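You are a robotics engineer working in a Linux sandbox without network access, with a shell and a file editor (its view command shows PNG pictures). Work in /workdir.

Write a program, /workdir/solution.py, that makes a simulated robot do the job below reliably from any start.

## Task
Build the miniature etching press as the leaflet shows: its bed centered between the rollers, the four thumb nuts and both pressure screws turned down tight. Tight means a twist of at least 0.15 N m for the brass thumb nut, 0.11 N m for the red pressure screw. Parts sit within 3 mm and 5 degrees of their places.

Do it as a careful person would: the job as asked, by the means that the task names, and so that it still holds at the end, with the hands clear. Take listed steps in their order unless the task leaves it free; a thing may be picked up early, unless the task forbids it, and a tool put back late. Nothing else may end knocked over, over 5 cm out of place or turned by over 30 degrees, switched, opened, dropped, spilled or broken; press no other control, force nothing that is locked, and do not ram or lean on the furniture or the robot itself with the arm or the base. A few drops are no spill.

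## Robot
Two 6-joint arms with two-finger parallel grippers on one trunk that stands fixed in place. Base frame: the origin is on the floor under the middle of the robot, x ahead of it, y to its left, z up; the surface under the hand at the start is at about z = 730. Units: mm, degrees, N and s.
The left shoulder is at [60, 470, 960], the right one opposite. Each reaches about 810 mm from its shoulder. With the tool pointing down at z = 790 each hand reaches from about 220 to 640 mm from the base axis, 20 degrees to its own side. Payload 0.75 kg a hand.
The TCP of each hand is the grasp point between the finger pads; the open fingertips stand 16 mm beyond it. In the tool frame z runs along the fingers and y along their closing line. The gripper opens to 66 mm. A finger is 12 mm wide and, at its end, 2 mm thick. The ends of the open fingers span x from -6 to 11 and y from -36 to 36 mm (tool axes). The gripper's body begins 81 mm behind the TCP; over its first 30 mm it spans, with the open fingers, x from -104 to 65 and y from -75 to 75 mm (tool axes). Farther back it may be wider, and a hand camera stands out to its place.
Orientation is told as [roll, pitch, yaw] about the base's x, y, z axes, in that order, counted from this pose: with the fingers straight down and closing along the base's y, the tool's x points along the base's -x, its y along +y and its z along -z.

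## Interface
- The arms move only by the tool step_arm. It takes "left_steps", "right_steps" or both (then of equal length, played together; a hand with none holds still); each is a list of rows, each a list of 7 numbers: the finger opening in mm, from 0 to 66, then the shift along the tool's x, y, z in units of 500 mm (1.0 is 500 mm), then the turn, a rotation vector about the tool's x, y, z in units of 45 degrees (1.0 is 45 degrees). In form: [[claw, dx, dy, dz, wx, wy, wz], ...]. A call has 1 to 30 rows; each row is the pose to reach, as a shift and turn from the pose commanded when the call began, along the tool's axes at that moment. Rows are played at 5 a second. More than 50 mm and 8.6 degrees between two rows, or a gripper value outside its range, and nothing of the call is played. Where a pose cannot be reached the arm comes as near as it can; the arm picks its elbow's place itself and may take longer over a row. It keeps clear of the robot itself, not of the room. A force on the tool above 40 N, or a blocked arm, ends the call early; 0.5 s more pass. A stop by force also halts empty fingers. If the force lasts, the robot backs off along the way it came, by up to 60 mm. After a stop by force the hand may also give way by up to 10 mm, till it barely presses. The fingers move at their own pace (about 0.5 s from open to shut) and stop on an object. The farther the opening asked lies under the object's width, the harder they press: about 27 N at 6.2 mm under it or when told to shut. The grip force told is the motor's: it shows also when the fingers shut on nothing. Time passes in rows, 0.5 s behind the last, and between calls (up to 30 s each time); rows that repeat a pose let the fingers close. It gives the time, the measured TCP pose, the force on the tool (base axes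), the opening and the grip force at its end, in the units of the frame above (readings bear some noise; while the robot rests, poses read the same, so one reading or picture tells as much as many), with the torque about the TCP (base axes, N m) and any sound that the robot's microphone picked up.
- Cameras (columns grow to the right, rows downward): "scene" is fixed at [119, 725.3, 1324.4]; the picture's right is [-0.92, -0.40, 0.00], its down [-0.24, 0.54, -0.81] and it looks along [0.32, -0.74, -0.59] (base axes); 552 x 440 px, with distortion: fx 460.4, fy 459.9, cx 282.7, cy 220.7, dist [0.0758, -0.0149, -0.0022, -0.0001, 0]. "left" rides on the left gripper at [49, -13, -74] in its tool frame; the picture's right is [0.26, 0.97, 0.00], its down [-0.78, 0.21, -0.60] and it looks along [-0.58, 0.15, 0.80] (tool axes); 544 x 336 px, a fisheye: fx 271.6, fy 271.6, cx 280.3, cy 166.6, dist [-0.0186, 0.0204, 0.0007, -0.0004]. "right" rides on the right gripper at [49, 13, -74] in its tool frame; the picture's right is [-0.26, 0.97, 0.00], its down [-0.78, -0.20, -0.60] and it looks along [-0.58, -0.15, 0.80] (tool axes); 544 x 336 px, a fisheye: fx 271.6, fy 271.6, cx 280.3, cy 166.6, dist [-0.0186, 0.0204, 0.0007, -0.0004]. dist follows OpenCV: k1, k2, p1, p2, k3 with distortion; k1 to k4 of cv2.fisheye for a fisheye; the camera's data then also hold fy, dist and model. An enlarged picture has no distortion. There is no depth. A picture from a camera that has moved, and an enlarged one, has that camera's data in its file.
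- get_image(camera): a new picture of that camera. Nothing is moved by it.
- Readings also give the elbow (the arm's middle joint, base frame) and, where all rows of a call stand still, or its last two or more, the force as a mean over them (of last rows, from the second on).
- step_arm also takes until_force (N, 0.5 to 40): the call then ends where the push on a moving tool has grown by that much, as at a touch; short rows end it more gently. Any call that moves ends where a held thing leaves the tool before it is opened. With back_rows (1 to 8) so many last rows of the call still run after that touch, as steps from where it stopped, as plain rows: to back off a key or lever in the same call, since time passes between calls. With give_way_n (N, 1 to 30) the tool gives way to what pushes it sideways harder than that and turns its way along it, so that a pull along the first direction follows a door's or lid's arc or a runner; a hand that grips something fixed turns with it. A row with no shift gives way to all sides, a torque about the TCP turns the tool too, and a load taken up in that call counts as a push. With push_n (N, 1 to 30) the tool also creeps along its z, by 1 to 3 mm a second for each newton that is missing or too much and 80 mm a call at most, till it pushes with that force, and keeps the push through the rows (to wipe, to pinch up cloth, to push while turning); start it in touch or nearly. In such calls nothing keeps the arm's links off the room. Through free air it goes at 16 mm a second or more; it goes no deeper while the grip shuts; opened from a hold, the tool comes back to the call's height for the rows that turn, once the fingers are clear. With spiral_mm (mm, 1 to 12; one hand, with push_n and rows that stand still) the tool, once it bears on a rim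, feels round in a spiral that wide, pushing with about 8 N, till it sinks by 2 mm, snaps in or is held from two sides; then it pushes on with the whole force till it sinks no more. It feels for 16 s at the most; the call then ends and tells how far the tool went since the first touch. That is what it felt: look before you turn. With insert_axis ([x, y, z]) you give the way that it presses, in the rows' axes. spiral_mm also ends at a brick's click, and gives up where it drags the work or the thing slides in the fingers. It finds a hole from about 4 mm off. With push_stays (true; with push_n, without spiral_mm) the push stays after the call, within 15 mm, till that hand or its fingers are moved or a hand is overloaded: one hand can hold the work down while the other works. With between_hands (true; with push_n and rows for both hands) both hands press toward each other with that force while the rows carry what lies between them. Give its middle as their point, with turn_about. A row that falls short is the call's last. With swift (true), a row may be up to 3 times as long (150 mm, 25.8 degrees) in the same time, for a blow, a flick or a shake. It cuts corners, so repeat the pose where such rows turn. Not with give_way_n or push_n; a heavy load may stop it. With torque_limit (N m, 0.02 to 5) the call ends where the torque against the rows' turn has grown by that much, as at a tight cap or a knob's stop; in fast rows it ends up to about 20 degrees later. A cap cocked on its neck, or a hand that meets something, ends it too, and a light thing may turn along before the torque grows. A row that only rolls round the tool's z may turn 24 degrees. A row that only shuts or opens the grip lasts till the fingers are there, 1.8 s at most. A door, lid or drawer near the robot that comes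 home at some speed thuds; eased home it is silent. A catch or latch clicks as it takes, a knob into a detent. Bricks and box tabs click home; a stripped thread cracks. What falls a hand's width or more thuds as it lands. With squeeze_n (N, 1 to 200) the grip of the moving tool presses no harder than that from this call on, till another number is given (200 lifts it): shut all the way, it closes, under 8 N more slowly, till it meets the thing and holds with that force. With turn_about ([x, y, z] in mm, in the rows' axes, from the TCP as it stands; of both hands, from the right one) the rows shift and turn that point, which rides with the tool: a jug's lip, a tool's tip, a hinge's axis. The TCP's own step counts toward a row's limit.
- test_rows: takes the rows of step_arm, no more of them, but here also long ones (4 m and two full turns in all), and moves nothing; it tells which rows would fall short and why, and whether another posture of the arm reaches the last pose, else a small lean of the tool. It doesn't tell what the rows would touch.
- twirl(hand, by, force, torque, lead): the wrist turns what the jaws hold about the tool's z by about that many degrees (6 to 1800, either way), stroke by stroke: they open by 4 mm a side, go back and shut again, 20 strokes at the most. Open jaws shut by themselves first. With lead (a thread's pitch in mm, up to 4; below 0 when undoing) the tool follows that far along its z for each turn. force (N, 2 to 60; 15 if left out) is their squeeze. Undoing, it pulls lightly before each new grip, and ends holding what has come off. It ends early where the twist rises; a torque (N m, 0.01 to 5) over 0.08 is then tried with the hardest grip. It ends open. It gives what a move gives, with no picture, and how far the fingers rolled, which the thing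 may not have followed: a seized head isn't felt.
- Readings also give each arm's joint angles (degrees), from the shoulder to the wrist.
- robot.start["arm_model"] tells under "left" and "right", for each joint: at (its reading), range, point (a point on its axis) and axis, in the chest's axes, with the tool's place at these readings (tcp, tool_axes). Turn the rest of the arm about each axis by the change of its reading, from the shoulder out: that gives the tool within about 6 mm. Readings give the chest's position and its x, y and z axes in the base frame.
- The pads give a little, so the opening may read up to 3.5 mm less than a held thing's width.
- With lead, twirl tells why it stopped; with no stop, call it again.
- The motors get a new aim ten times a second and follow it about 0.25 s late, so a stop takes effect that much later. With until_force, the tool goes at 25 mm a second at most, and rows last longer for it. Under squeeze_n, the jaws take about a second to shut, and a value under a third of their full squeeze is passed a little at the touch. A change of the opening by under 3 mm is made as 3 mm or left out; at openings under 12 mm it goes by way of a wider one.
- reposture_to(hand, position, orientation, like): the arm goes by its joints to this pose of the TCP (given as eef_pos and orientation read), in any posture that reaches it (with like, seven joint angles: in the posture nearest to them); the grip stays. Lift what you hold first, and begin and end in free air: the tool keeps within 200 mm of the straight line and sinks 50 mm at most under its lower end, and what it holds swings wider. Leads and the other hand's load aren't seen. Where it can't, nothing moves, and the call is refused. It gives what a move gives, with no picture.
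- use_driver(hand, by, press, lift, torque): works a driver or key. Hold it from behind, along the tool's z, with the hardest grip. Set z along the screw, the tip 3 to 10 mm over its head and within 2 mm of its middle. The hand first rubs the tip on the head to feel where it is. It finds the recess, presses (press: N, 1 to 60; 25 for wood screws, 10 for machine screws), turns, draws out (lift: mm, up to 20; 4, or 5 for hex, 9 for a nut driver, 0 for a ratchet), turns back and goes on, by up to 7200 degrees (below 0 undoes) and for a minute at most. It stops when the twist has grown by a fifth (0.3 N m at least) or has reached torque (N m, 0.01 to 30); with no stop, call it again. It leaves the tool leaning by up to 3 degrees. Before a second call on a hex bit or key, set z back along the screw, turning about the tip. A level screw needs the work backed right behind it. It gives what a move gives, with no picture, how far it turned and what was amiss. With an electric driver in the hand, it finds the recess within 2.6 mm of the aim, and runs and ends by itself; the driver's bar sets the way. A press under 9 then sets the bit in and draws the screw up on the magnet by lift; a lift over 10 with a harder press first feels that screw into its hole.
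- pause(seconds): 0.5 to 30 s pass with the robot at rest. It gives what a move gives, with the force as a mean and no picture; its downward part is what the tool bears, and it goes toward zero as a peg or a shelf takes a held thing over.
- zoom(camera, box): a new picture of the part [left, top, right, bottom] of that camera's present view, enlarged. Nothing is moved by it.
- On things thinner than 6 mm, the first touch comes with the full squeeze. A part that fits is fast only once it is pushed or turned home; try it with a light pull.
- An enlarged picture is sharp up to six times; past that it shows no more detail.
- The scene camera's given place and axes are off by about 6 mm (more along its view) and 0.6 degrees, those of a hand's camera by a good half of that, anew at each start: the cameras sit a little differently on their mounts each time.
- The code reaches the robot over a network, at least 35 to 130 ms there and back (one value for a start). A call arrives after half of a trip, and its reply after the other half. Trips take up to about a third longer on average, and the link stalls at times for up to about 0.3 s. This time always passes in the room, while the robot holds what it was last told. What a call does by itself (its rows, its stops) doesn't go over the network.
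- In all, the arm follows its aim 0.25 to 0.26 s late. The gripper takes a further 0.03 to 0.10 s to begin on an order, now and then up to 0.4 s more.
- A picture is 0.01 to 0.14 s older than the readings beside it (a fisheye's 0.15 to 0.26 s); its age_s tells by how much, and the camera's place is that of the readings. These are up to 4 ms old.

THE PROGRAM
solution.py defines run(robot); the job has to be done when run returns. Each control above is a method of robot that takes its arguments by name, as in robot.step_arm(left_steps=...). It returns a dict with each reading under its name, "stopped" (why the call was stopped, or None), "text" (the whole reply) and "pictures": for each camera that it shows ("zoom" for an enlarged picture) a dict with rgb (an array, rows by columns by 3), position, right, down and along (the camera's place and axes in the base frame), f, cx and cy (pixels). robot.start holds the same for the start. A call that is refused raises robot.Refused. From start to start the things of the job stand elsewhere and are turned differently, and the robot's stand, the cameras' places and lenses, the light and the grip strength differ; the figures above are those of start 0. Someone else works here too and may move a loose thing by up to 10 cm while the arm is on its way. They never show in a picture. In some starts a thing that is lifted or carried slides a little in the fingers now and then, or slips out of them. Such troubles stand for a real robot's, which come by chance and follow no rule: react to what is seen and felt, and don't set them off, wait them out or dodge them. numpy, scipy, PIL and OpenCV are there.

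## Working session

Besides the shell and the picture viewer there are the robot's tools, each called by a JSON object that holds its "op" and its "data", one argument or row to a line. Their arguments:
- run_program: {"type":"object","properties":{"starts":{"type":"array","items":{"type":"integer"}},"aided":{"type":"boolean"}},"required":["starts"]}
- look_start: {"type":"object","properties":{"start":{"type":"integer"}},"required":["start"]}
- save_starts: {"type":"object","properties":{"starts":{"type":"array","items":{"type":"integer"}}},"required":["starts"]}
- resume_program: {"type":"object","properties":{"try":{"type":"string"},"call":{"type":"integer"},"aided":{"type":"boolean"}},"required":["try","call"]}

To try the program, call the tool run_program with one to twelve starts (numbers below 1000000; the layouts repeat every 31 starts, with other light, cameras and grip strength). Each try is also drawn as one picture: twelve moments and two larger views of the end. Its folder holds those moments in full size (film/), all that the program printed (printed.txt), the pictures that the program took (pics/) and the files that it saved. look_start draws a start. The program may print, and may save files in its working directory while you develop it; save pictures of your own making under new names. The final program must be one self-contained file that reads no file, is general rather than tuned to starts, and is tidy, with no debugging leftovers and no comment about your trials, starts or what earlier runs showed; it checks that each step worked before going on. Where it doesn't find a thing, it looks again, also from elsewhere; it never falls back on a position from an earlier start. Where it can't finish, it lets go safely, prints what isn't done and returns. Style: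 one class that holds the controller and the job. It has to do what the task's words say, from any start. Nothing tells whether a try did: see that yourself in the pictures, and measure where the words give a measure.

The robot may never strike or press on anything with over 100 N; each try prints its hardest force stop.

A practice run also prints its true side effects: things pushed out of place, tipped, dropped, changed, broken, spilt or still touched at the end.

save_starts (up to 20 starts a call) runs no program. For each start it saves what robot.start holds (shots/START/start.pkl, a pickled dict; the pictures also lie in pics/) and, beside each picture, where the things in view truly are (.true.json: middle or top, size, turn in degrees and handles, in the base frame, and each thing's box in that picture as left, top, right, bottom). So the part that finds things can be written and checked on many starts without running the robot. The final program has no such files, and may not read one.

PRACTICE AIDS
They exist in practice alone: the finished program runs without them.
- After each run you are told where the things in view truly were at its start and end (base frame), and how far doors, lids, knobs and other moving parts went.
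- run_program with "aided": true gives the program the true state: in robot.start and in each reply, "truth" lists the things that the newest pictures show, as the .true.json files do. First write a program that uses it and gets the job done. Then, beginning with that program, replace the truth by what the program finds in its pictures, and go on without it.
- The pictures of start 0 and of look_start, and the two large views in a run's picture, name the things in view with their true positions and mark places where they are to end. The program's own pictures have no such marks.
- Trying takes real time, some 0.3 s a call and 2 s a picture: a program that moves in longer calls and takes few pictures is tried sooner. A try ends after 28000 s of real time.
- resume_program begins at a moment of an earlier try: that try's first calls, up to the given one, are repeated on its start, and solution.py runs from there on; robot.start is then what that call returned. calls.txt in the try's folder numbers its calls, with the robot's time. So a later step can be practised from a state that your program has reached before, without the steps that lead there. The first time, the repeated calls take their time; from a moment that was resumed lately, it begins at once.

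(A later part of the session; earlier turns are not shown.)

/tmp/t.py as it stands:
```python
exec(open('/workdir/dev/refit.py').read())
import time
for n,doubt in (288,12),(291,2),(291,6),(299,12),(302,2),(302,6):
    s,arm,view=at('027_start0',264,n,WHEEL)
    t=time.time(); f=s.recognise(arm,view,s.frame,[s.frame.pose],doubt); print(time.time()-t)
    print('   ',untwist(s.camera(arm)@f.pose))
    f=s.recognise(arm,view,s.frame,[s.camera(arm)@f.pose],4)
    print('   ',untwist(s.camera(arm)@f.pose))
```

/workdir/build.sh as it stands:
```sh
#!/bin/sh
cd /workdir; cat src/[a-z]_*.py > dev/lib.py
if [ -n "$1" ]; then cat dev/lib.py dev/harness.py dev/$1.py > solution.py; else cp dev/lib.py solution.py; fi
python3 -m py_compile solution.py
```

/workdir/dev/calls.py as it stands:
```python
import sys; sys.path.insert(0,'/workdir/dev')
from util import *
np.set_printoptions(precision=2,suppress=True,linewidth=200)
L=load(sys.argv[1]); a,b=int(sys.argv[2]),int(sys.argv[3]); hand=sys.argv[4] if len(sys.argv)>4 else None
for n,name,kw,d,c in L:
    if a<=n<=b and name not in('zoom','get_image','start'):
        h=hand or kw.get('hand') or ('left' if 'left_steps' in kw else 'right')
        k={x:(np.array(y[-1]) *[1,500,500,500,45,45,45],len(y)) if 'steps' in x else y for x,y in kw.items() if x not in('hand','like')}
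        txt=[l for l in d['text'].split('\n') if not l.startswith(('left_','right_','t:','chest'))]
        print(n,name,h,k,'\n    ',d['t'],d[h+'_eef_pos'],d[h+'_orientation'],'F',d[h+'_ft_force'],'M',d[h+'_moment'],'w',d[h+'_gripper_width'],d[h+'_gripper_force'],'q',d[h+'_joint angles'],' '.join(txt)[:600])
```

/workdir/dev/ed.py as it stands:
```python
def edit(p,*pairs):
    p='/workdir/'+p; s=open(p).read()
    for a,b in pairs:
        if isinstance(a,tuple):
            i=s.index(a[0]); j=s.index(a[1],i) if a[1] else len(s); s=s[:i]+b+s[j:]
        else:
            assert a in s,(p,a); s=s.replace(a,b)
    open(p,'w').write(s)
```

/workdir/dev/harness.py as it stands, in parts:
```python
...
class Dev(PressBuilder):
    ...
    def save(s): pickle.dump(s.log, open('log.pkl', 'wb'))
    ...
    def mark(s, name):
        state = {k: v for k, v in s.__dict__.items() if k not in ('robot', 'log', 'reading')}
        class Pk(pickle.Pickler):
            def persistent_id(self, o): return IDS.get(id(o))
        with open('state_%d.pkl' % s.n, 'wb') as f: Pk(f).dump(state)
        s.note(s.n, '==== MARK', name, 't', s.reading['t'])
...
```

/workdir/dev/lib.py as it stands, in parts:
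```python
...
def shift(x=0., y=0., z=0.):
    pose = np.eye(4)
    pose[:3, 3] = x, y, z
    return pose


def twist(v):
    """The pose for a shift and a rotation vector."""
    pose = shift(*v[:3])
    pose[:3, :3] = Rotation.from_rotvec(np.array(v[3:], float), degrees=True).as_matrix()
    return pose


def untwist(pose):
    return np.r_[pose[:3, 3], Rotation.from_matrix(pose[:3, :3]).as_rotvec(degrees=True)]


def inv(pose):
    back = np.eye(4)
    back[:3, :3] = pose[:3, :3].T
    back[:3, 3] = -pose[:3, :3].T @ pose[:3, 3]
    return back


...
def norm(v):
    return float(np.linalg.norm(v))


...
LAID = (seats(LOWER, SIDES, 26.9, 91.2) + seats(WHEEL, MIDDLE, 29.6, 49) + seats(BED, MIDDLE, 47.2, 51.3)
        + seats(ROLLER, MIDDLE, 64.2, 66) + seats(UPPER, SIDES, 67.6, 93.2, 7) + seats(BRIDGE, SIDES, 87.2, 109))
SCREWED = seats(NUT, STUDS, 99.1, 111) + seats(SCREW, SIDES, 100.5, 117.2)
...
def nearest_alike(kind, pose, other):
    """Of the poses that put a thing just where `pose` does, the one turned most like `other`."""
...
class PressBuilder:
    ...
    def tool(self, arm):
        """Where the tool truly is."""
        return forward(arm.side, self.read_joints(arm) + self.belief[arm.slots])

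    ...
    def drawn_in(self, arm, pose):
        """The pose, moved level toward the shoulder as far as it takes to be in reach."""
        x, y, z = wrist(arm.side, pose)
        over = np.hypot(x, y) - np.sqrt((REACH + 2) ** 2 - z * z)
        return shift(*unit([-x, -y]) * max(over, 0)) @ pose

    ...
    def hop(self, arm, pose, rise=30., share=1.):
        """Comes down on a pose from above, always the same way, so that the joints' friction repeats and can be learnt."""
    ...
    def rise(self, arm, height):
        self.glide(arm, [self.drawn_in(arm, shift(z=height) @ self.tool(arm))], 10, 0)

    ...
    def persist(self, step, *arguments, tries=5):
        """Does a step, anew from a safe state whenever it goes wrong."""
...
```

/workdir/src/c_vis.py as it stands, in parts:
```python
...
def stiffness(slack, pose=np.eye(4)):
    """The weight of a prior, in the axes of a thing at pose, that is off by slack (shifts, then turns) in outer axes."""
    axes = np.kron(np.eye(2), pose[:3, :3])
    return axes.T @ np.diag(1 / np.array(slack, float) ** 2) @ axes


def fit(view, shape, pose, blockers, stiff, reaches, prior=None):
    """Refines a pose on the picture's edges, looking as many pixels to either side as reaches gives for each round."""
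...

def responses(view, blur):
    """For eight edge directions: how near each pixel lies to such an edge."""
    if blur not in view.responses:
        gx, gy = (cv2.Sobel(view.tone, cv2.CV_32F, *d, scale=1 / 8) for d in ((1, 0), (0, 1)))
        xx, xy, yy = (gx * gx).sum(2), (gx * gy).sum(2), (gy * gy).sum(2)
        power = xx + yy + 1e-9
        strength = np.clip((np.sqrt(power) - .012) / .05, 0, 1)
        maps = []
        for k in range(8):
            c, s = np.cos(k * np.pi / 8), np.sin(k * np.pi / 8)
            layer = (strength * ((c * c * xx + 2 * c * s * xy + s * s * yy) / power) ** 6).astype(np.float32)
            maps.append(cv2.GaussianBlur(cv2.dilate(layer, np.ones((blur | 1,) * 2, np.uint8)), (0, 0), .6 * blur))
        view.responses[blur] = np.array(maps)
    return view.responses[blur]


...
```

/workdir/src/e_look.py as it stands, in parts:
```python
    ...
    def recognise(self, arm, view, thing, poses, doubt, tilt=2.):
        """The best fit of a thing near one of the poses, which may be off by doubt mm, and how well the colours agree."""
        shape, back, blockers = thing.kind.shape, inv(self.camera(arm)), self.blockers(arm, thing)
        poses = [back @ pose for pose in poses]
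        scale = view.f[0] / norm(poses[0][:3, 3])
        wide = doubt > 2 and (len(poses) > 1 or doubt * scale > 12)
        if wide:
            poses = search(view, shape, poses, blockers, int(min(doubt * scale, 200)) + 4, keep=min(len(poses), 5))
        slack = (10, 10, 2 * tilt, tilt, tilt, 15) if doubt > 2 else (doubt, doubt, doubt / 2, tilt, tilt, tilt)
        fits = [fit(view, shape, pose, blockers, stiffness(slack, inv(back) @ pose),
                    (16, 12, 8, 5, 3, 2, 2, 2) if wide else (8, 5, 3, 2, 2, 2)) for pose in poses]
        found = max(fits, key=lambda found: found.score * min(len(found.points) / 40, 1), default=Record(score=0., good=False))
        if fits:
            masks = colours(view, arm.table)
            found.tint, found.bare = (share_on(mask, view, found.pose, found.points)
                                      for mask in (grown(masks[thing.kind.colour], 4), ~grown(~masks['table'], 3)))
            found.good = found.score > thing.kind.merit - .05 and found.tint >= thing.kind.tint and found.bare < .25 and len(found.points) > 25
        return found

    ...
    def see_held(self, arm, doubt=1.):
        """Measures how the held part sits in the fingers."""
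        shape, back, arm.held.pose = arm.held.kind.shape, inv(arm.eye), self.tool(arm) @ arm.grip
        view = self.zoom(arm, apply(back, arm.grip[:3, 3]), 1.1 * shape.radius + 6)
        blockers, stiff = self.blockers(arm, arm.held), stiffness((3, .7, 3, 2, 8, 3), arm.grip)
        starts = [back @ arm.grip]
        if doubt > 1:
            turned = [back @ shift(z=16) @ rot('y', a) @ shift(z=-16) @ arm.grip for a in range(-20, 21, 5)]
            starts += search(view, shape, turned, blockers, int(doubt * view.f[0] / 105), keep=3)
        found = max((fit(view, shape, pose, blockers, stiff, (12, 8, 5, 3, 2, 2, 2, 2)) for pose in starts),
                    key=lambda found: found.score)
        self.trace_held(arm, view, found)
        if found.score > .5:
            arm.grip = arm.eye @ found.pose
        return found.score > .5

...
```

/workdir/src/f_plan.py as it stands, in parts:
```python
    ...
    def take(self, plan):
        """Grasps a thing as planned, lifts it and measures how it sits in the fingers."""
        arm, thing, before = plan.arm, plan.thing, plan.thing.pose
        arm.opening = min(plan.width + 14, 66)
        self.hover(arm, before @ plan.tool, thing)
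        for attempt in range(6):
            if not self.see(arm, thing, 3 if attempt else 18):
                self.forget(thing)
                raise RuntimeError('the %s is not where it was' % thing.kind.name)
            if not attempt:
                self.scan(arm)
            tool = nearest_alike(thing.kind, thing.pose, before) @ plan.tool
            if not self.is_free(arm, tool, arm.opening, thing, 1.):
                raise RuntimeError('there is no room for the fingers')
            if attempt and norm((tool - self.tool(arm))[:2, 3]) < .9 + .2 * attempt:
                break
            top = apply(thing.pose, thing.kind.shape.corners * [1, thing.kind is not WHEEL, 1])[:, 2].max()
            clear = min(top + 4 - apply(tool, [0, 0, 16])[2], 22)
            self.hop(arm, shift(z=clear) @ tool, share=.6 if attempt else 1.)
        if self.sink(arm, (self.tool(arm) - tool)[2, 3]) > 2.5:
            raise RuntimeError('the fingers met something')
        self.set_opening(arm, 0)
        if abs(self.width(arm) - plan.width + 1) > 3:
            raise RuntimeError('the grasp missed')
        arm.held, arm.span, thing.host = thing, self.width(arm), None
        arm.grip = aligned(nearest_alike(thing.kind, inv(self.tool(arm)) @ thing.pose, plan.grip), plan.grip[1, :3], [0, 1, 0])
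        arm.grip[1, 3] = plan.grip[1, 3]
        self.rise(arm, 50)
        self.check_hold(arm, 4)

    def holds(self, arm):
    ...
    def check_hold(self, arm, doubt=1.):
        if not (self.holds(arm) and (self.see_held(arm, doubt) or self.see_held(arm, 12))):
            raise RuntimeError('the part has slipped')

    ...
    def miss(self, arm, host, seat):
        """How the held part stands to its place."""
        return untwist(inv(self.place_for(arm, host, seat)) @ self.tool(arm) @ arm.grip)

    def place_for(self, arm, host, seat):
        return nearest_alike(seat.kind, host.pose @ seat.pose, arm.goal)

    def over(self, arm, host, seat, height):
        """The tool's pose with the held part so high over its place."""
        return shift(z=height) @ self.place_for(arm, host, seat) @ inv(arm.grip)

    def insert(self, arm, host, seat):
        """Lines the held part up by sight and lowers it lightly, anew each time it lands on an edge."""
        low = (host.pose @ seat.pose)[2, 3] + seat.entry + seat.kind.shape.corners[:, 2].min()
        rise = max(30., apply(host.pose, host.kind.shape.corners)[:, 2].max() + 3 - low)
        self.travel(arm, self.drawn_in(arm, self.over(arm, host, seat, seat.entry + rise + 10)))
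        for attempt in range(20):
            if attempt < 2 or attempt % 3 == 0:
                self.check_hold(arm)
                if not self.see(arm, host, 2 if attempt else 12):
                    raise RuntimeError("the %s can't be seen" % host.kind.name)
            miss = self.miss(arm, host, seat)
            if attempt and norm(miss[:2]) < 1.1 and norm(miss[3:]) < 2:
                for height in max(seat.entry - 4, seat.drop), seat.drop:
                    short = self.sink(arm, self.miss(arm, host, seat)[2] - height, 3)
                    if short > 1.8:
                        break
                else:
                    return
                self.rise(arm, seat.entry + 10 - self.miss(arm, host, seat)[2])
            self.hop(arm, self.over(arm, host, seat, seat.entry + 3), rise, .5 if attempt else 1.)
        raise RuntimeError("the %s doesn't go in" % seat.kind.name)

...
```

```bash
cd /workdir && cat > /tmp/e.py <<'E'
exec(open('/workdir/dev/ed.py').read())
edit('src/c_vis.py',('def responses(view, blur):','''def polish(view, shape, found, blockers, stiff):
    """Tries to better a middling fit of a large thing by starting anew from poses around it."""
    for _ in range(3):
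        if found.score > .8 or not len(found.points):
            break
        centre = shift(*found.points.mean(0))
        starts = [found.pose @ centre @ twist(sign * row) @ inv(centre) for row in np.diag([3, 3, 3, 1.5, 1.5, 1.5]) for sign in (-1, 1)]
        best = max((fit(view, shape, pose, blockers, stiff, (12, 8, 5, 3, 2, 2)) for pose in starts), key=lambda other: other.score)
        if best.score < found.score + .02:
            break
        found = best
    return found


def responses(view, blur):'''))
edit('src/e_look.py',('''        if fits:
            masks = colours''','''        if fits and thing is self.frame:
            found = polish(view, shape, found, blockers, stiffness((10, 10, 4, 2, 2, 4), inv(back) @ found.pose))
        if fits:
            masks = colours'''))
E
python3 /tmp/e.py; ./build.sh x11; python3 /tmp/t.py | grep -v '^   '
```

```text
288 see frame s0.86 n379 t0.89 b0.00 [ 4.32 -8.4  -2.23 -1.51 -0.84 -0.18]
0.5549604892730713
288 see frame s0.86 n380 t0.89 b0.00 [-0.    0.    0.    0.    0.01 -0.  ]
291 see frame s0.84 n405 t0.88 b0.00 [ 2.24  2.68  0.03 -1.49 -0.15 -0.09]
1.0191702842712402
291 see frame s0.85 n404 t0.87 b0.00 [-0.01 -0.01  0.03 -0.03  0.08  0.03]
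291 see frame s0.85 n405 t0.87 b0.00 [ 2.22  2.67  0.06 -1.53 -0.06 -0.06]
0.6205644607543945
291 see frame s0.85 n405 t0.87 b0.00 [ 0.01  0.   -0.01 -0.   -0.   -0.  ]
299 see frame s0.88 n375 t0.94 b0.00 [-0.19 -0.04  0.01 -1.56  0.   -0.01]
0.11515164375305176
299 see frame s0.88 n375 t0.94 b0.00 [ 0.   -0.   -0.   -0.01 -0.    0.  ]
302 see frame s0.83 n382 t0.88 b0.00 [ 2.19  0.24  0.35 -0.34 -0.01 -0.1 ]
0.5293066501617432
302 see frame s0.84 n385 t0.89 b0.00 [-0.01 -0.04  0.04 -0.05 -0.03 -0.03]
302 see frame s0.84 n384 t0.89 b0.00 [ 2.18  0.2   0.39 -0.4  -0.04 -0.13]
0.13354921340942383
302 see frame s0.84 n385 t0.89 b0.00 [ 0. -0. -0. -0. -0.  0.]
```

```bash
cd /workdir && cat > /tmp/e.py <<'E'
exec(open('/workdir/dev/ed.py').read())
edit('src/e_look.py',('''            arm.grip = arm.eye @ found.pose
''','''            arm.grip = nearest_alike(arm.held.kind, arm.eye @ found.pose, arm.grip)
'''))
edit('src/f_plan.py',('''        """How the held part stands to its place."""
        return untwist(inv(self.place_for(arm, host, seat)) @ self.tool(arm) @ arm.grip)
''','''        """How far the held part is shifted and turned from its place, in the base's axes."""
        place, pose = self.place_for(arm, host, seat), self.tool(arm) @ arm.grip
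        return np.r_[(pose - place)[:3, 3], untwist(nearest_alike(seat.kind, pose, place) @ inv(place))[3:]]
'''),
('''            if attempt and norm(miss[:2]) < 1.1 and norm(miss[3:]) < 2:''','''            if attempt and norm(miss[:2]) < 1.1 and miss[2] < seat.entry + 10 and norm(miss[3:]) < 2:'''),
('''            self.hop(arm, self.over(arm, host, seat, seat.entry + 3), rise, .5 if attempt else 1.)
''','''            if not attempt and rise > 30:
                self.hop(arm, self.drawn_in(arm, self.over(arm, host, seat, seat.entry + rise - 15)), 20)
            self.hop(arm, self.over(arm, host, seat, seat.entry + 3), rise, .5 if attempt else 1.)
'''),
('''        self.rise(arm, 50)
        self.check_hold(arm, 4)
''','''        self.doubt[arm.slots, arm.slots] += np.eye(6) * .15
        self.rise(arm, 50)
        self.check_hold(arm, 4)
'''))
E
python3 /tmp/e.py; grep MARK runs/027_start5/notes.txt; cat > dev/x13.py <<'E'
def run(robot):
    s=Dev(robot,'027_start5/state_234')
    try:
        for seat in LAID[2:]:
            s.persist(s.lay,seat,tries=2); s.mark(seat.kind.name)
        s.persist(s.move_for,SCREWED,tries=2); s.mark('station2')
    except RuntimeError as e: print('gave up',e)
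    finally: s.save()
E
./build.sh x13
```

```text
89 ==== MARK surveyed t 83.5
143 ==== MARK station t 161.5
176 ==== MARK lower bearing t 205.2
234 ==== MARK lower bearing t 285.6
```

{"op": "resume_program", "data": {
  "try": "027_start5",
  "call": 234
}}

```text
start 5: the program ran to its end; ended at 725 s after 334 calls; force stops 2, the hardest at 65 N; side effects: ep bridge1 is still touched; picture: runs/028_start5/film.png
truly, at the start (base frame, mm): handwheel roller middle [513.0, -127.0, 755.0], turned -85.0 degrees; miniature press bed middle [485.0, 263.0, 734.0], turned -87.0 degrees; plain steel roller middle [580.0, -111.0, 755.0], turned -85.0 degrees; brass lower bearing middle [320.0, 248.0, 739.0], turned -75.0 degrees; black upper bearing middle [315.0, 191.0, 741.0], turned 168.0 degrees; press bridge middle [462.0, 406.0, 736.0], turned -91.0 degrees; brass lower bearing middle [716.0, 293.0, 739.0], turned -24.0 degrees; black upper bearing middle [268.0, 264.0, 741.0], turned 30.0 degrees; press bridge middle [573.0, 346.0, 736.0], turned 120.0 degrees; brass thumb nut middle [363.0, -53.0, 737.0], turned -129.0 degrees; brass thumb nut middle [283.0, -79.0, 737.0], turned -77.0 degrees; red pressure screw middle [434.0, -236.0, 758.0], turned -99.0 degrees; brass thumb nut middle [324.0, -166.0, 737.0], turned -5.0 degrees; brass thumb nut middle [366.0, -112.0, 737.0], turned -97.0 degrees; red pressure screw middle [426.0, -288.0, 758.0], turned -99.0 degrees; screw block middle [430.0, -262.0, 741.0], turned -99.0 degrees
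truly, at the end (base frame, mm): handwheel roller middle [314.0, 24.0, 760.0], turned -84.0 degrees; miniature press bed middle [310.0, 34.0, 777.0], turned -85.0 degrees; plain steel roller middle [314.0, 34.0, 794.0], turned -85.0 degrees; black upper bearing middle [309.0, 76.0, 797.0], turned -85.0 degrees; press bridge middle [316.0, -7.0, 818.0], turned -85.0 degrees; brass lower bearing middle [309.0, 76.0, 757.0], turned -85.0 degrees; black upper bearing middle [317.0, -8.0, 797.0], turned 95.0 degrees; press bridge middle [310.0, 75.0, 818.0], turned 95.0 degrees; brass thumb nut middle [402.0, -399.0, 737.0], turned 175.0 degrees; brass thumb nut middle [501.0, -419.0, 737.0], turned -138.0 degrees; red pressure screw middle [434.0, -236.0, 758.0], turned -99.0 degrees; brass thumb nut middle [324.0, -166.0, 737.0], turned -5.0 degrees; brass thumb nut middle [366.0, -112.0, 737.0], turned -97.0 degrees; red pressure screw middle [426.0, -288.0, 758.0], turned -99.0 degrees; miniature press frame middle [313.0, 34.0, 782.0], turned -85.0 degrees; screw block middle [430.0, -262.0, 741.0], turned -99.0 degrees
once more: the upper bearing is not where it was
555 STOP step_arm stopped in row 2 (left hand): the force on the tool passed its limit at 40 N (the readings are from after the stop); the commanded pose is now the measured one
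once more: stopped in row 2 (left hand): the force on the tool passed its limit at 40 N (the readings are from after the stop); the commanded pose is now the measured one
568 STOP step_arm stopped in row 16 (left hand): the force on the tool passed its limit at 65 N (the readings are from after the stop); the commanded pose is now the measured one
once more: stopped in row 16 (left hand): the force on the tool passed its limit at 65 N (the readings are from after the stop); the commanded pose is now the measured one
gave up stopped in row 16 (left hand): the force on the tool passed its limit at 65 N (the readings are from after the stop); the commanded pose is now the measured one
```

```bash
cd /workdir && grep -E "^[0-9]+ (--|====|inserted|sink|seated|put at|NOT)|^seated" runs/028_start5/notes.txt | cut -c1-200; tail -12 runs/028_start5/notes.txt | cut -c1-200
```

```text
234 -- take right handwheel roller [ 511.36 -117.44  755.  ] cost 0.5 tilt 10 t 285.9
256 sink 21.9 short -1.5 moved [  1.19   0.95 -23.36] F [-1.2, -0.1, 2.2]
259 -- insert right handwheel roller [ 0.   0.  29.6] t 315.9
269 sink 7.4 short 0.5 moved [-0.15  0.12 -6.92] F [0.2, 1.5, 0.5]
271 sink 15.9 short 0.3 moved [  0.78  -0.34 -15.53] F [1.8, 5.6, 3.8]
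271 inserted [ 0.46 -0.48  0.33  0.1   0.01  0.5 ]
seated handwheel roller 0.1547339955530799 0.29475048005075494 [ 0.03 -0.11  0.11 -0.26 -0.    0.14]
275 ==== MARK handwheel roller t 335.3
275 -- take left bed [477.69 262.29 734.  ] cost 0.4 tilt 10 t 335.3
287 sink 9.6 short -0.4 moved [-0.27  0.19 -9.99] F [-13.0, 5.4, 3.2]
290 -- insert left bed [ 0.   0.  47.2] t 356.8
301 sink 6.7 short 0.6 moved [-0.69  0.09 -6.1 ] F [0.0, 0.7, 3.1]
302 sink 0.8 short 0.5 moved [ 0.1 -0.2 -0.3] F [-0.4, 1.8, 3.9]
302 inserted [-0.15 -0.85  0.37  0.51  0.11  0.38]
seated bed 0.8494653449015642 0.3097959823138404 [-0.14  0.81 -0.2  -0.03  0.26 -0.17]
306 ==== MARK bed t 375.7
306 -- take right plain roller [ 578.13 -110.91  755.  ] cost 1.3 tilt 22 t 375.7
325 sink 18.7 short -0.7 moved [  0.37   0.88 -19.33] F [-2.5, -0.9, 2.6]
328 -- insert right plain roller [ 0.   0.  64.2] t 401.8
340 sink 5.5 short 0.4 moved [ 0.15  0.1  -5.1 ] F [1.7, 4.5, 2.6]
340 sink 0.4 short 0.4 moved [0. 0. 0.] F [1.7, 4.5, 2.6]
340 inserted [ 0.64 -0.48  0.38  0.06  0.   -0.25]
seated plain roller 1.0380046166792936 0.8699795330388612 [-0.83 -0.04 -0.62  0.54  0.   -0.68]
344 ==== MARK plain roller t 423.1
344 -- take left upper bearing [263.83 264.68 741.  ] cost 0.0 tilt 0 t 423.1
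353 NOT SEEN upper bearing s0.03 n624 t0.00 b0.87 [ 2.7   0.39 -1.44  0.16  0.37  1.01]
364 -- take left upper bearing [280.92 333.7  741.  ] cost 0.0 tilt 0 t 446.9
373 sink 9.5 short 0.4 moved [ 0.86 -0.41 -9.13] F [0.4, 1.4, 2.7]
376 -- insert left upper bearing [  0.  -42.   67.6] t 463.4
390 sink 6.6 short 0.1 moved [ 0.61 -0.19 -6.5 ] F [1.0, -0.5, 2.7]
391 sink 14.7 short -0.1 moved [  0.02   0.21 -14.79] F [0.9, -2.7, 2.0]
391 inserted [-0.05  0.04  6.94  0.1  -0.16  0.02]
seated upper bearing 0.15902642369037312 0.602706948494089 [-0.01 -0.15 -0.06 -0.19  0.43 -0.37]
395 ==== MARK upper bearing t 490.2
395 -- take left upper bearing [311.37 190.32 741.  ] cost 0.0 tilt 0 t 490.2
405 sink 9.4 short 0.2 moved [ 0.44 -0.8  -9.18] F [-1.3, 2.5, 2.9]
408 -- insert left upper bearing [ 0.  42.  67.6] t 508.3
421 sink 6.5 short 0.5 moved [-0.29  0.2  -5.98] F [1.9, -0.4, 2.5]
422 sink 15.1 short 0.3 moved [  0.23  -0.48 -14.88] F [1.6, -0.4, 2.1]
422 inserted [-0.01 -0.07  7.25 -0.18  0.07 -0.49]
seated upper bearing 0.49412416045170443 0.5205616710042834 [ 0.08 -0.11  0.48 -0.29  0.39 -0.2 ]
426 ==== MARK upper bearing t 530.8
426 -- take left bridge [461.27 403.36 735.  ] cost 0.0 tilt 0 t 530.8
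438 sink 14.0 short 0.2 moved [ -0.36  -0.06 -13.78] F [-4.5, 1.2, 2.7]
441 -- insert left bridge [  0.  -42.   87.2] t 551.6
451 sink 6.4 short 0.4 moved [-0.09 -0.5  -6.  ] F [0.6, -1.1, 2.8]
454 sink 18.2 short 1.7 moved [ -1.17  -0.01 -16.51] F [-0.6, 3.1, 7.3]
454 inserted [-1.16 -0.7   1.71 -0.32 -0.19 -0.1 ]
seated bridge 0.830140534705673 0.43914096896967714 [ 0.64  0.06  0.53  0.29 -0.33 -0.02]
458 ==== MARK bridge t 572.6
458 -- take left bridge [570.23 343.43 735.  ] cost 0.0 tilt 0 t 572.6
468 sink 13.4 short -0.1 moved [  0.03   0.01 -13.49] F [-6.9, 3.5, 2.9]
471 -- insert left bridge [ 0.  42.  87.2] t 589.4
481 sink 8.5 short -0.4 moved [-0.57 -0.91 -8.87] F [1.3, -0.8, 2.7]
486 sink 17.5 short 1.4 moved [  0.15  -0.7  -16.05] F [1.6, -0.4, 13.3]
486 inserted [ 0.43 -1.07  1.4  -0.28  0.13  0.08]
seated bridge 1.0012905363708484 0.5460561526058606 [ 0.81 -0.21  0.55  0.27 -0.39  0.27]
490 ==== MARK bridge t 611.3
490 -- take right thumb nut [279.26 -81.55 737.  ] cost 0.0 tilt 0 t 611.3
504 sink 10.5 short 0.3 moved [  0.01   0.08 -10.18] F [-3.5, -3.8, 2.5]
507 -- aside thumb nut
514 sink 9.7 short 0.3 moved [ 0.08  0.25 -9.47] F [-5.1, 1.0, 4.9]
517 put at [ 500. -420.  737.]
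517 -- take right thumb nut [363.5  -58.89 737.  ] cost 0.0 tilt 0 t 649.9
528 sink 11.5 short -0.5 moved [  0.7    0.83 -12.04] F [-3.1, -4.4, 3.7]
531 -- aside thumb nut
539 sink 10.7 short 1.4 moved [-0.13  0.39 -9.23] F [-10.3, -1.1, 19.3]
542 put at [ 400. -400.  737.]
542 -- move frame [ -0.   -67.09]
551 sink 24.7 short -0.0 moved [ -0.67   0.74 -24.8 ] F [0.3, -0.6, 3.6]
562 -- move frame [ -0. -56.]
542 put at [ 400. -400.  737.]
542 -- move frame [ -0.   -67.09]
546 see frame s0.80 n308 t0.85 b0.00 [-2.31 -0.83 -0.01 -0.04  0.41 -0.08]
546 absorb left frame score 0.80 chi 0.5 inn [-2.39 -0.95 -0.01 -0.04  0.41  0.22] [-0.26 -0.25  0.34  0.14  0.16 -2.58] [310.86  42.2    3.26]
547 hop err [ 5.43 -0.81  3.24] [-0.58 -0.61 -0.32] droop [-0.48  0.32 -0.05  0.31  0.43 -0.28]
549 hop err [-0.56 -0.71 -0.25] [-0.11  0.08  0.23] droop [-0.36  0.34 -0.07  0.1   0.34 -0.11]
551 sink 24.7 short -0.0 moved [ -0.67   0.74 -24.8 ] F [0.3, -0.6, 3.6]
558 see frame s0.71 n458 t0.84 b0.00 [-7.03  0.1  -1.62  0.77 -0.27 25.56]
558 absorb left frame score 0.71 chi 3.7 inn [ 0.34  2.26 -1.62  0.68 -0.43 -0.36] [-0.33 -0.3   0.3   0.75  0.09 -2.61] [311.84  32.11   5.19]
562 -- move frame [ -0. -56.]
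567 see frame s0.80 n325 t0.86 b0.00 [-0.27  0.39  1.11 -0.3   0.34 -0.26]
567 absorb left frame score 0.80 chi 3.1 inn [-0.51 -0.56  1.11 -0.3   0.34  0.35] [-0.31 -0.22  0.23  0.49  0.15 -2.86] [312.    33.07   4.58]
```

View /workdir/runs/028_start5/film.png

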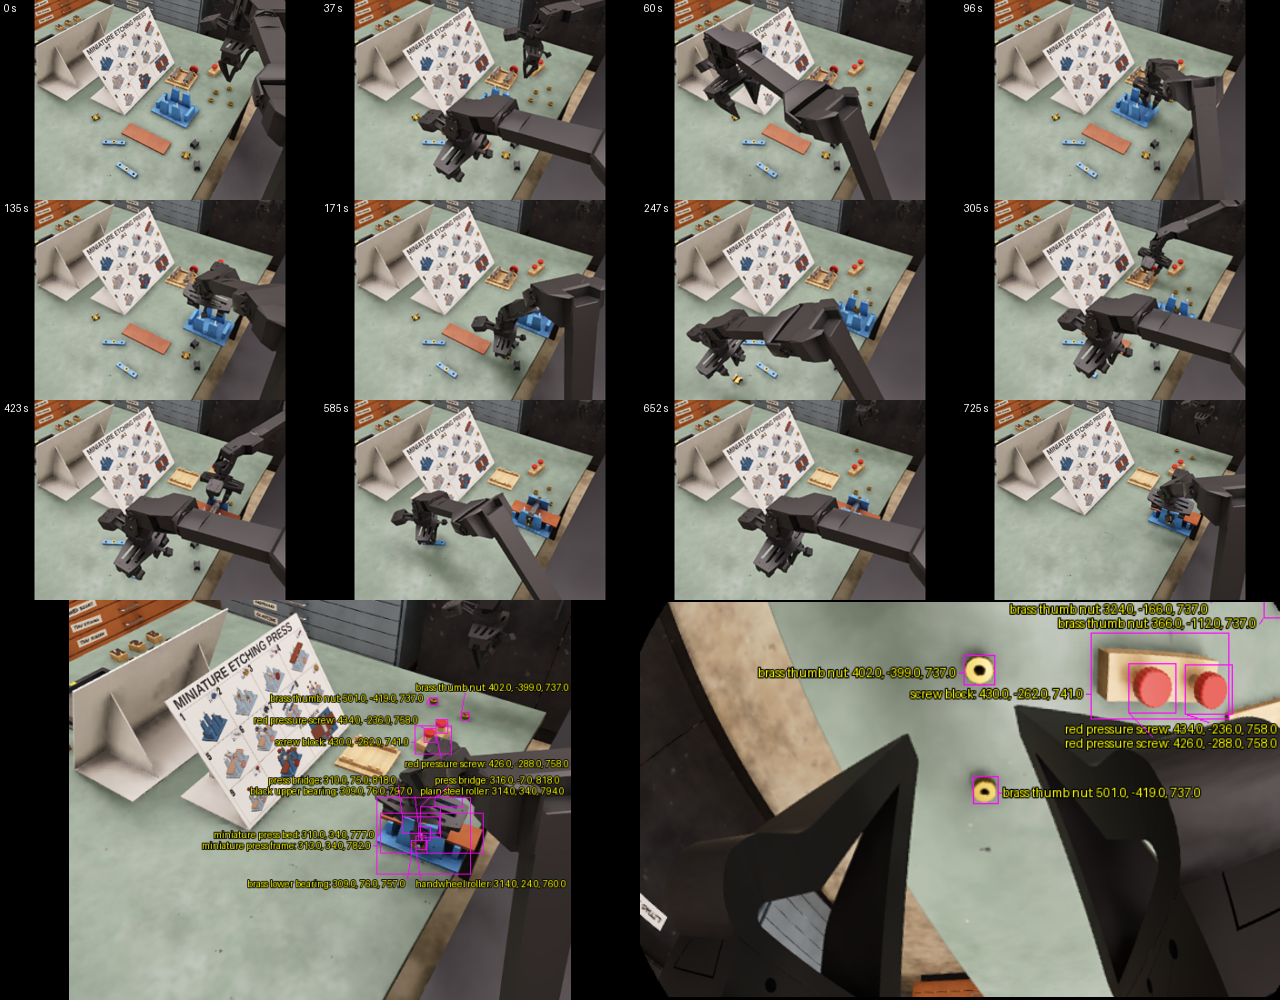

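```bash
cd /workdir && python3 dev/calls.py 028 546 568 | cut -c1-330; grep -n "move frame\|frame at" runs/027_start5/notes.txt;  python3 dev/calls.py 027_start5 128 141 | grep -v "^[0-9]" | cut -c1-200
```

```text
547 step_arm left {'left_steps': (array([66.  , 34.1 , -1.25, 78.75,  0.31,  0.13, -0.07]), 18)} 
     693.0 [312.9, 99.0, 792.9] [-0.4, -23.7, -84.0] F [1.9, -0.7, 3.2] M [0.06, 0.08, 0.01] w 65.8 0.0 q [49.8, 26.1, 0.0, 113.2, 33.6, 24.6, -63.1] left joints allow a turn about the tool's z of: [110.0, -240.0]
548 step_arm left {'left_steps': (array([ 66.  , -10.13,  -5.28, -26.12,   0.55,   0.6 ,   0.3 ]), 20)} 
     697.7 [306.6, 99.5, 819.9] [-0.7, -22.9, -84.6] F [1.3, -0.9, 3.1] M [0.1, 0.1, -0.02] w 65.8 0.1 q [50.5, 22.0, 0.0, 113.0, 27.9, 29.1, -57.0] left joints allow a turn about the tool's z of: [120.0, -230.0]
549 step_arm left {'left_steps': (array([66.  , 12.39,  0.16, 28.68,  0.01,  0.03,  0.02]), 5)} 
     699.3 [306.9, 99.1, 789.4] [-0.6, -23.0, -84.6] F [1.6, -1.5, 3.1] M [0.09, 0.07, -0.02] w 65.8 0.1 q [50.5, 26.3, 0.0, 113.5, 32.9, 24.8, -62.5] left joints allow a turn about the tool's z of: [110.0, -240.0]
550 step_arm left {'left_steps': (array([66.  ,  5.95,  0.05, 13.77,  0.  ,  0.  ,  0.  ]), 6)} 
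     701.1 [306.2, 99.7, 774.1] [-0.6, -23.0, -84.6] F [1.1, -0.7, 3.9] M [0.08, 0.12, 0.0] w 65.8 0.1 q [50.5, 28.5, 0.0, 113.8, 36.1, 22.7, -66.0] left joints allow a turn about the tool's z of: [110.0, -240.0]
551 step_arm left {'left_steps': (array([66.  ,  3.77,  0.03,  8.73,  0.  ,  0.  ,  0.  ]), 4)} 
     702.5 [306.2, 99.9, 764.5] [-0.6, -23.0, -84.6] F [0.3, -0.6, 3.6] M [0.03, 0.12, 0.01] w 65.8 0.1 q [50.5, 29.9, 0.0, 113.8, 38.2, 21.6, -68.2] left joints allow a turn about the tool's z of: [100.0, -240.0]
552 step_arm left {'left_steps': (array([ 66.  , -10.06,  -0.96,   4.35,   0.  ,   0.  ,   0.  ]), 2)} 
     703.5 [303.6, 95.2, 760.1] [-1.0, -22.3, -84.4] F [-4.1, 7.9, 3.0] M [-0.04, -0.1, 0.02] w 65.8 0.0 q [51.3, 31.0, 0.0, 112.7, 36.3, 21.9, -65.5] left joints allow a turn about the tool's z of: [110.0, -240.0]
553 step_arm left {'left_steps': (array([ 66.  , -10.88,   0.56,   2.79,   0.  ,   0.  ,   0.  ]), 2)} 
     704.6 [309.7, 95.3, 759.4] [-1.0, -21.4, -84.4] F [-5.9, 17.3, 7.5] M [0.1, -0.29, -0.17] w 65.8 0.0 q [50.8, 31.6, 0.0, 111.1, 33.1, 23.2, -62.8] left joints allow a turn about the tool's z of: [110.0, -230.0]
554 step_arm left {'left_steps': (array([ 66.  , -10.69,  -3.09,   2.42,   0.  ,   0.  ,   0.  ]), 2)} 
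     705.7 [313.7, 95.1, 759.2] [-0.9, -20.4, -84.4] F [-8.0, 30.3, 13.8] M [0.3, -0.52, -0.33] w 65.8 0.2 q [50.7, 32.1, 0.0, 109.9, 30.0, 24.4, -59.9] left joints allow a turn about the tool's z of: [110.0, -230.0]
555 step_arm left {'left_steps': (array([ 66.  , -10.53,  -5.48,   2.27,   0.  ,   0.  ,   0.  ]), 2)} 
     706.8 [315.0, 89.4, 759.1] [-0.8, -20.5, -84.5] F [3.3, -6.8, -2.1] M [-0.12, -0.14, -0.11] w 65.8 0.1 q [51.1, 32.6, 0.0, 108.7, 29.3, 24.7, -58.9] left joints allow a turn about the tool's z of: [110.0, -230.0] stops so far: 1, the hardest at 40 N stopped in row 2 (left hand): the force on the tool passed its limit at 40 
556 step_arm left {'left_steps': (array([66.  ,  5.65,  0.68, -2.14, -0.01,  0.02,  0.  ]), 2)} 
     707.8 [312.2, 95.9, 756.9] [-1.2, -19.9, -84.4] F [3.8, -5.8, -3.2] M [0.11, 0.04, -0.01] w 65.8 0.1 q [50.8, 32.3, 0.0, 109.8, 29.7, 24.6, -59.6] left joints allow a turn about the tool's z of: [110.0, -230.0] stops so far: 1, the hardest at 40 N
557 step_arm left {'left_steps': (array([  66.  ,  -40.32,   -3.39, -106.24,    0.45,    0.46,   -0.13]), 12)} 
     710.8 [308.9, 101.5, 863.8] [-2.3, -18.7, -84.2] F [-0.5, 0.4, -5.0] M [-0.08, -0.05, -0.01] w 65.8 0.1 q [50.5, 18.0, 0.0, 107.4, 18.5, 41.6, -46.6] left joints allow a turn about the tool's z of: [130.0, -220.0] stops so far: 1, the hardest at 40 N
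559 step_arm left {'left_steps': (array([66.,  0.,  0.,  0.,  0.,  0.,  0.]), 1)} 
     712.7 [308.8, 101.7, 863.9] [-2.3, -18.7, -84.2] F [-0.5, 0.8, -4.1] M [-0.06, -0.11, -0.05] w 65.8 0.1 q [50.5, 18.0, 0.0, 107.4, 18.4, 41.7, -46.6] left joints allow a turn about the tool's z of: [130.0, -220.0] stops so far: 1, the hardest at 40 N
560 step_arm left {'left_steps': (array([ 66.  ,  -3.11,  -3.08, -26.08,   1.01,   1.21,  -0.25]), 3)} 
     713.9 [305.3, 106.3, 889.1] [-3.1, -17.7, -83.9] F [-0.8, -0.9, -4.1] M [-0.07, -0.09, -0.03] w 65.8 0.0 q [50.5, 15.1, 0.0, 106.0, 16.9, 47.0, -44.3] left joints allow a turn about the tool's z of: [130.0, -220.0] stops so far: 1, the hardest at 40 N
561 step_arm right {'right_steps': (array([33.2,  0. ,  0. ,  0. ,  0. ,  0. ,  0. ]), 1)} 
     714.9 [402.4, -401.6, 796.2] [1.5, 0.5, -1.9] F [1.1, 1.1, -0.1] M [0.0, 0.16, 0.0] w 33.3 0.1 q [10.4, 19.2, 0.0, 120.3, 2.4, 40.8, 10.4] right joints allow a turn about the tool's z of: [160.0, -180.0] stops so far: 1, the hardest at 40 N
562 step_arm right {'right_steps': (array([ 33.2 ,   3.02,   2.96, -98.24,   0.05,   0.97,  -0.81]), 10)} 
     717.5 [396.1, -402.1, 887.9] [1.3, 2.7, -1.4] F [-0.2, -0.3, -3.8] M [0.04, -0.07, 0.02] w 33.3 0.0 q [10.3, 7.6, 0.0, 115.1, 2.2, 59.7, 10.6] right joints allow a turn about the tool's z of: [160.0, -180.0] stops so far: 1, the hardest at 40 N
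563 step_arm left {'left_steps': (array([66.  ,  4.64, -2.91, -2.  ,  0.84,  1.07, -0.3 ]), 1)} 
     719.1 [302.2, 110.2, 890.9] [-4.0, -16.5, -83.7] F [0.4, -1.2, -5.3] M [-0.05, -0.08, -0.02] w 65.8 0.1 q [50.4, 14.8, 0.0, 105.8, 16.5, 48.9, -43.8] left joints allow a turn about the tool's z of: [130.0, -220.0] stops so far: 1, the hardest at 40 N
564 reposture_to left {'position': [309.4821565426922, 87.48978397306053, 903.1551064617105], 'orientation': [0.41242149695083513, -23.825208536127924, -83.10237168831101]} 
     720.0 [309.6, 91.3, 890.6] [-0.2, -22.0, -83.0] F [5.6, -6.2, -1.4] M [0.12, 0.01, -0.12] w 65.8 0.1 q [51.6, 14.7, 0.0, 107.3, 17.7, 40.4, -43.2] stops so far: 1, the hardest at 40 N
565 step_arm left {'left_steps': (array([66.  ,  9.13, -0.09, 21.2 ,  0.02,  0.  ,  0.03]), 2)} 
     721.0 [310.0, 89.9, 876.4] [0.3, -23.0, -82.8] F [0.8, -0.4, 3.4] M [0.13, 0.07, 0.02] w 65.8 0.0 q [51.6, 16.0, 0.0, 108.9, 19.4, 36.6, -44.9] left joints allow a turn about the tool's z of: [130.0, -220.0] stops so far: 1, the hardest at 40 N
568 step_arm left {'left_steps': (array([66.  , 34.57,  0.6 , 77.72,  0.28, -0.07,  0.14]), 18)} 
     725.3 [312.3, 90.3, 835.3] [0.8, -24.6, -84.5] F [-4.2, 5.3, 2.1] M [-0.08, -0.26, 0.01] w 65.5 0.0 q [50.9, 20.7, 0.0, 111.8, 26.9, 28.9, -55.0] left joints allow a turn about the tool's z of: [120.0, -230.0] stops so far: 2, the hardest at 65 N stopped in row 16 (left hand): the force on the tool passed its limit at 65 N 
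80:89 -- move frame [-152.08   -0.  ]
88:123 frame at [307.89  79.77   2.42]
89:123 -- move frame [ -0. -36.]
97:143 frame at [311.43  39.62   3.34]
     140.7 [308.8, 139.0, 792.6] [-0.1, -23.2, -85.9] F [1.7, -1.3, 3.1] M [0.04, 0.09, -0.02] w 65.8 0.0 q [46.0, 22.4, 0.0, 120.3, 38.6, 24.0, -73.7] left joints allow a turn about the tool's z of: 
     145.3 [306.5, 141.5, 820.3] [-0.6, -22.8, -85.9] F [1.3, -0.8, 2.7] M [0.07, 0.08, -0.01] w 65.8 0.0 q [46.0, 17.9, 0.0, 120.1, 32.5, 28.4, -67.0] left joints allow a turn about the tool's z of: 
     146.9 [306.4, 141.0, 790.4] [-0.6, -22.9, -85.8] F [2.4, -0.7, 2.7] M [0.07, 0.11, 0.0] w 65.8 0.1 q [46.0, 22.4, 0.0, 120.7, 38.7, 24.2, -73.8] left joints allow a turn about the tool's z of: [1
     148.7 [305.8, 141.1, 773.1] [-0.7, -22.8, -85.9] F [1.5, -0.5, 3.6] M [0.02, 0.12, 0.01] w 65.8 0.1 q [46.0, 25.2, 0.0, 120.8, 43.0, 22.1, -78.6] left joints allow a turn about the tool's z of: [
     149.9 [306.0, 141.3, 764.4] [-0.6, -22.8, -85.9] F [1.2, -0.5, 2.8] M [0.04, 0.14, -0.01] w 65.8 0.0 q [46.0, 26.6, 0.0, 120.8, 45.5, 21.1, -81.2] left joints allow a turn about the tool's z of: 
     150.9 [304.4, 136.7, 760.4] [-0.9, -22.1, -85.8] F [-3.2, 6.6, 2.4] M [-0.02, -0.1, -0.07] w 65.8 0.1 q [46.8, 27.7, 0.0, 119.7, 43.6, 21.2, -78.6] left joints allow a turn about the tool's z of:
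     151.9 [307.7, 136.3, 759.1] [-1.0, -21.2, -85.8] F [-6.1, 17.5, 7.7] M [0.17, -0.28, -0.16] w 65.8 0.1 q [46.7, 28.2, 0.0, 118.5, 40.1, 22.0, -75.4] left joints allow a turn about the tool's z of
     153.0 [313.2, 133.2, 759.3] [-1.2, -20.8, -84.9] F [-4.9, 23.2, 8.5] M [0.22, -0.29, -0.22] w 65.8 0.0 q [46.7, 28.8, 0.0, 116.9, 37.4, 22.8, -71.8] left joints allow a turn about the tool's z of
     154.0 [312.0, 125.5, 759.6] [-1.3, -20.4, -84.2] F [-5.7, 23.2, 11.3] M [0.35, -0.58, -0.04] w 65.8 0.0 q [47.8, 29.4, 0.0, 115.6, 35.1, 23.1, -67.9] left joints allow a turn about the tool's z o
     155.0 [309.1, 115.6, 759.8] [-1.6, -20.2, -83.8] F [-5.0, 21.0, 4.6] M [0.18, -0.13, -0.04] w 65.8 0.0 q [49.1, 30.0, 0.0, 114.1, 33.3, 23.5, -64.3] left joints allow a turn about the tool's z of
     156.1 [303.4, 103.5, 760.2] [-2.0, -19.8, -83.8] F [-5.8, 21.1, 3.4] M [0.17, -0.15, 0.11] w 65.8 0.0 q [50.8, 30.7, 0.0, 112.3, 31.1, 24.5, -60.4] left joints allow a turn about the tool's z of:
     157.1 [303.1, 94.2, 762.7] [-1.9, -20.2, -84.1] F [-5.3, 19.5, 2.7] M [0.06, -0.09, 0.11] w 65.8 0.1 q [51.6, 31.0, 0.0, 110.9, 30.2, 24.9, -59.0] left joints allow a turn about the tool's z of: 
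     158.5 [302.4, 97.9, 759.9] [-1.5, -20.2, -84.5] F [1.6, -3.7, -1.9] M [-0.04, -0.12, -0.05] w 65.8 0.0 q [51.5, 31.1, 0.0, 111.7, 31.0, 24.0, -60.4] left joints allow a turn about the tool's z of
```

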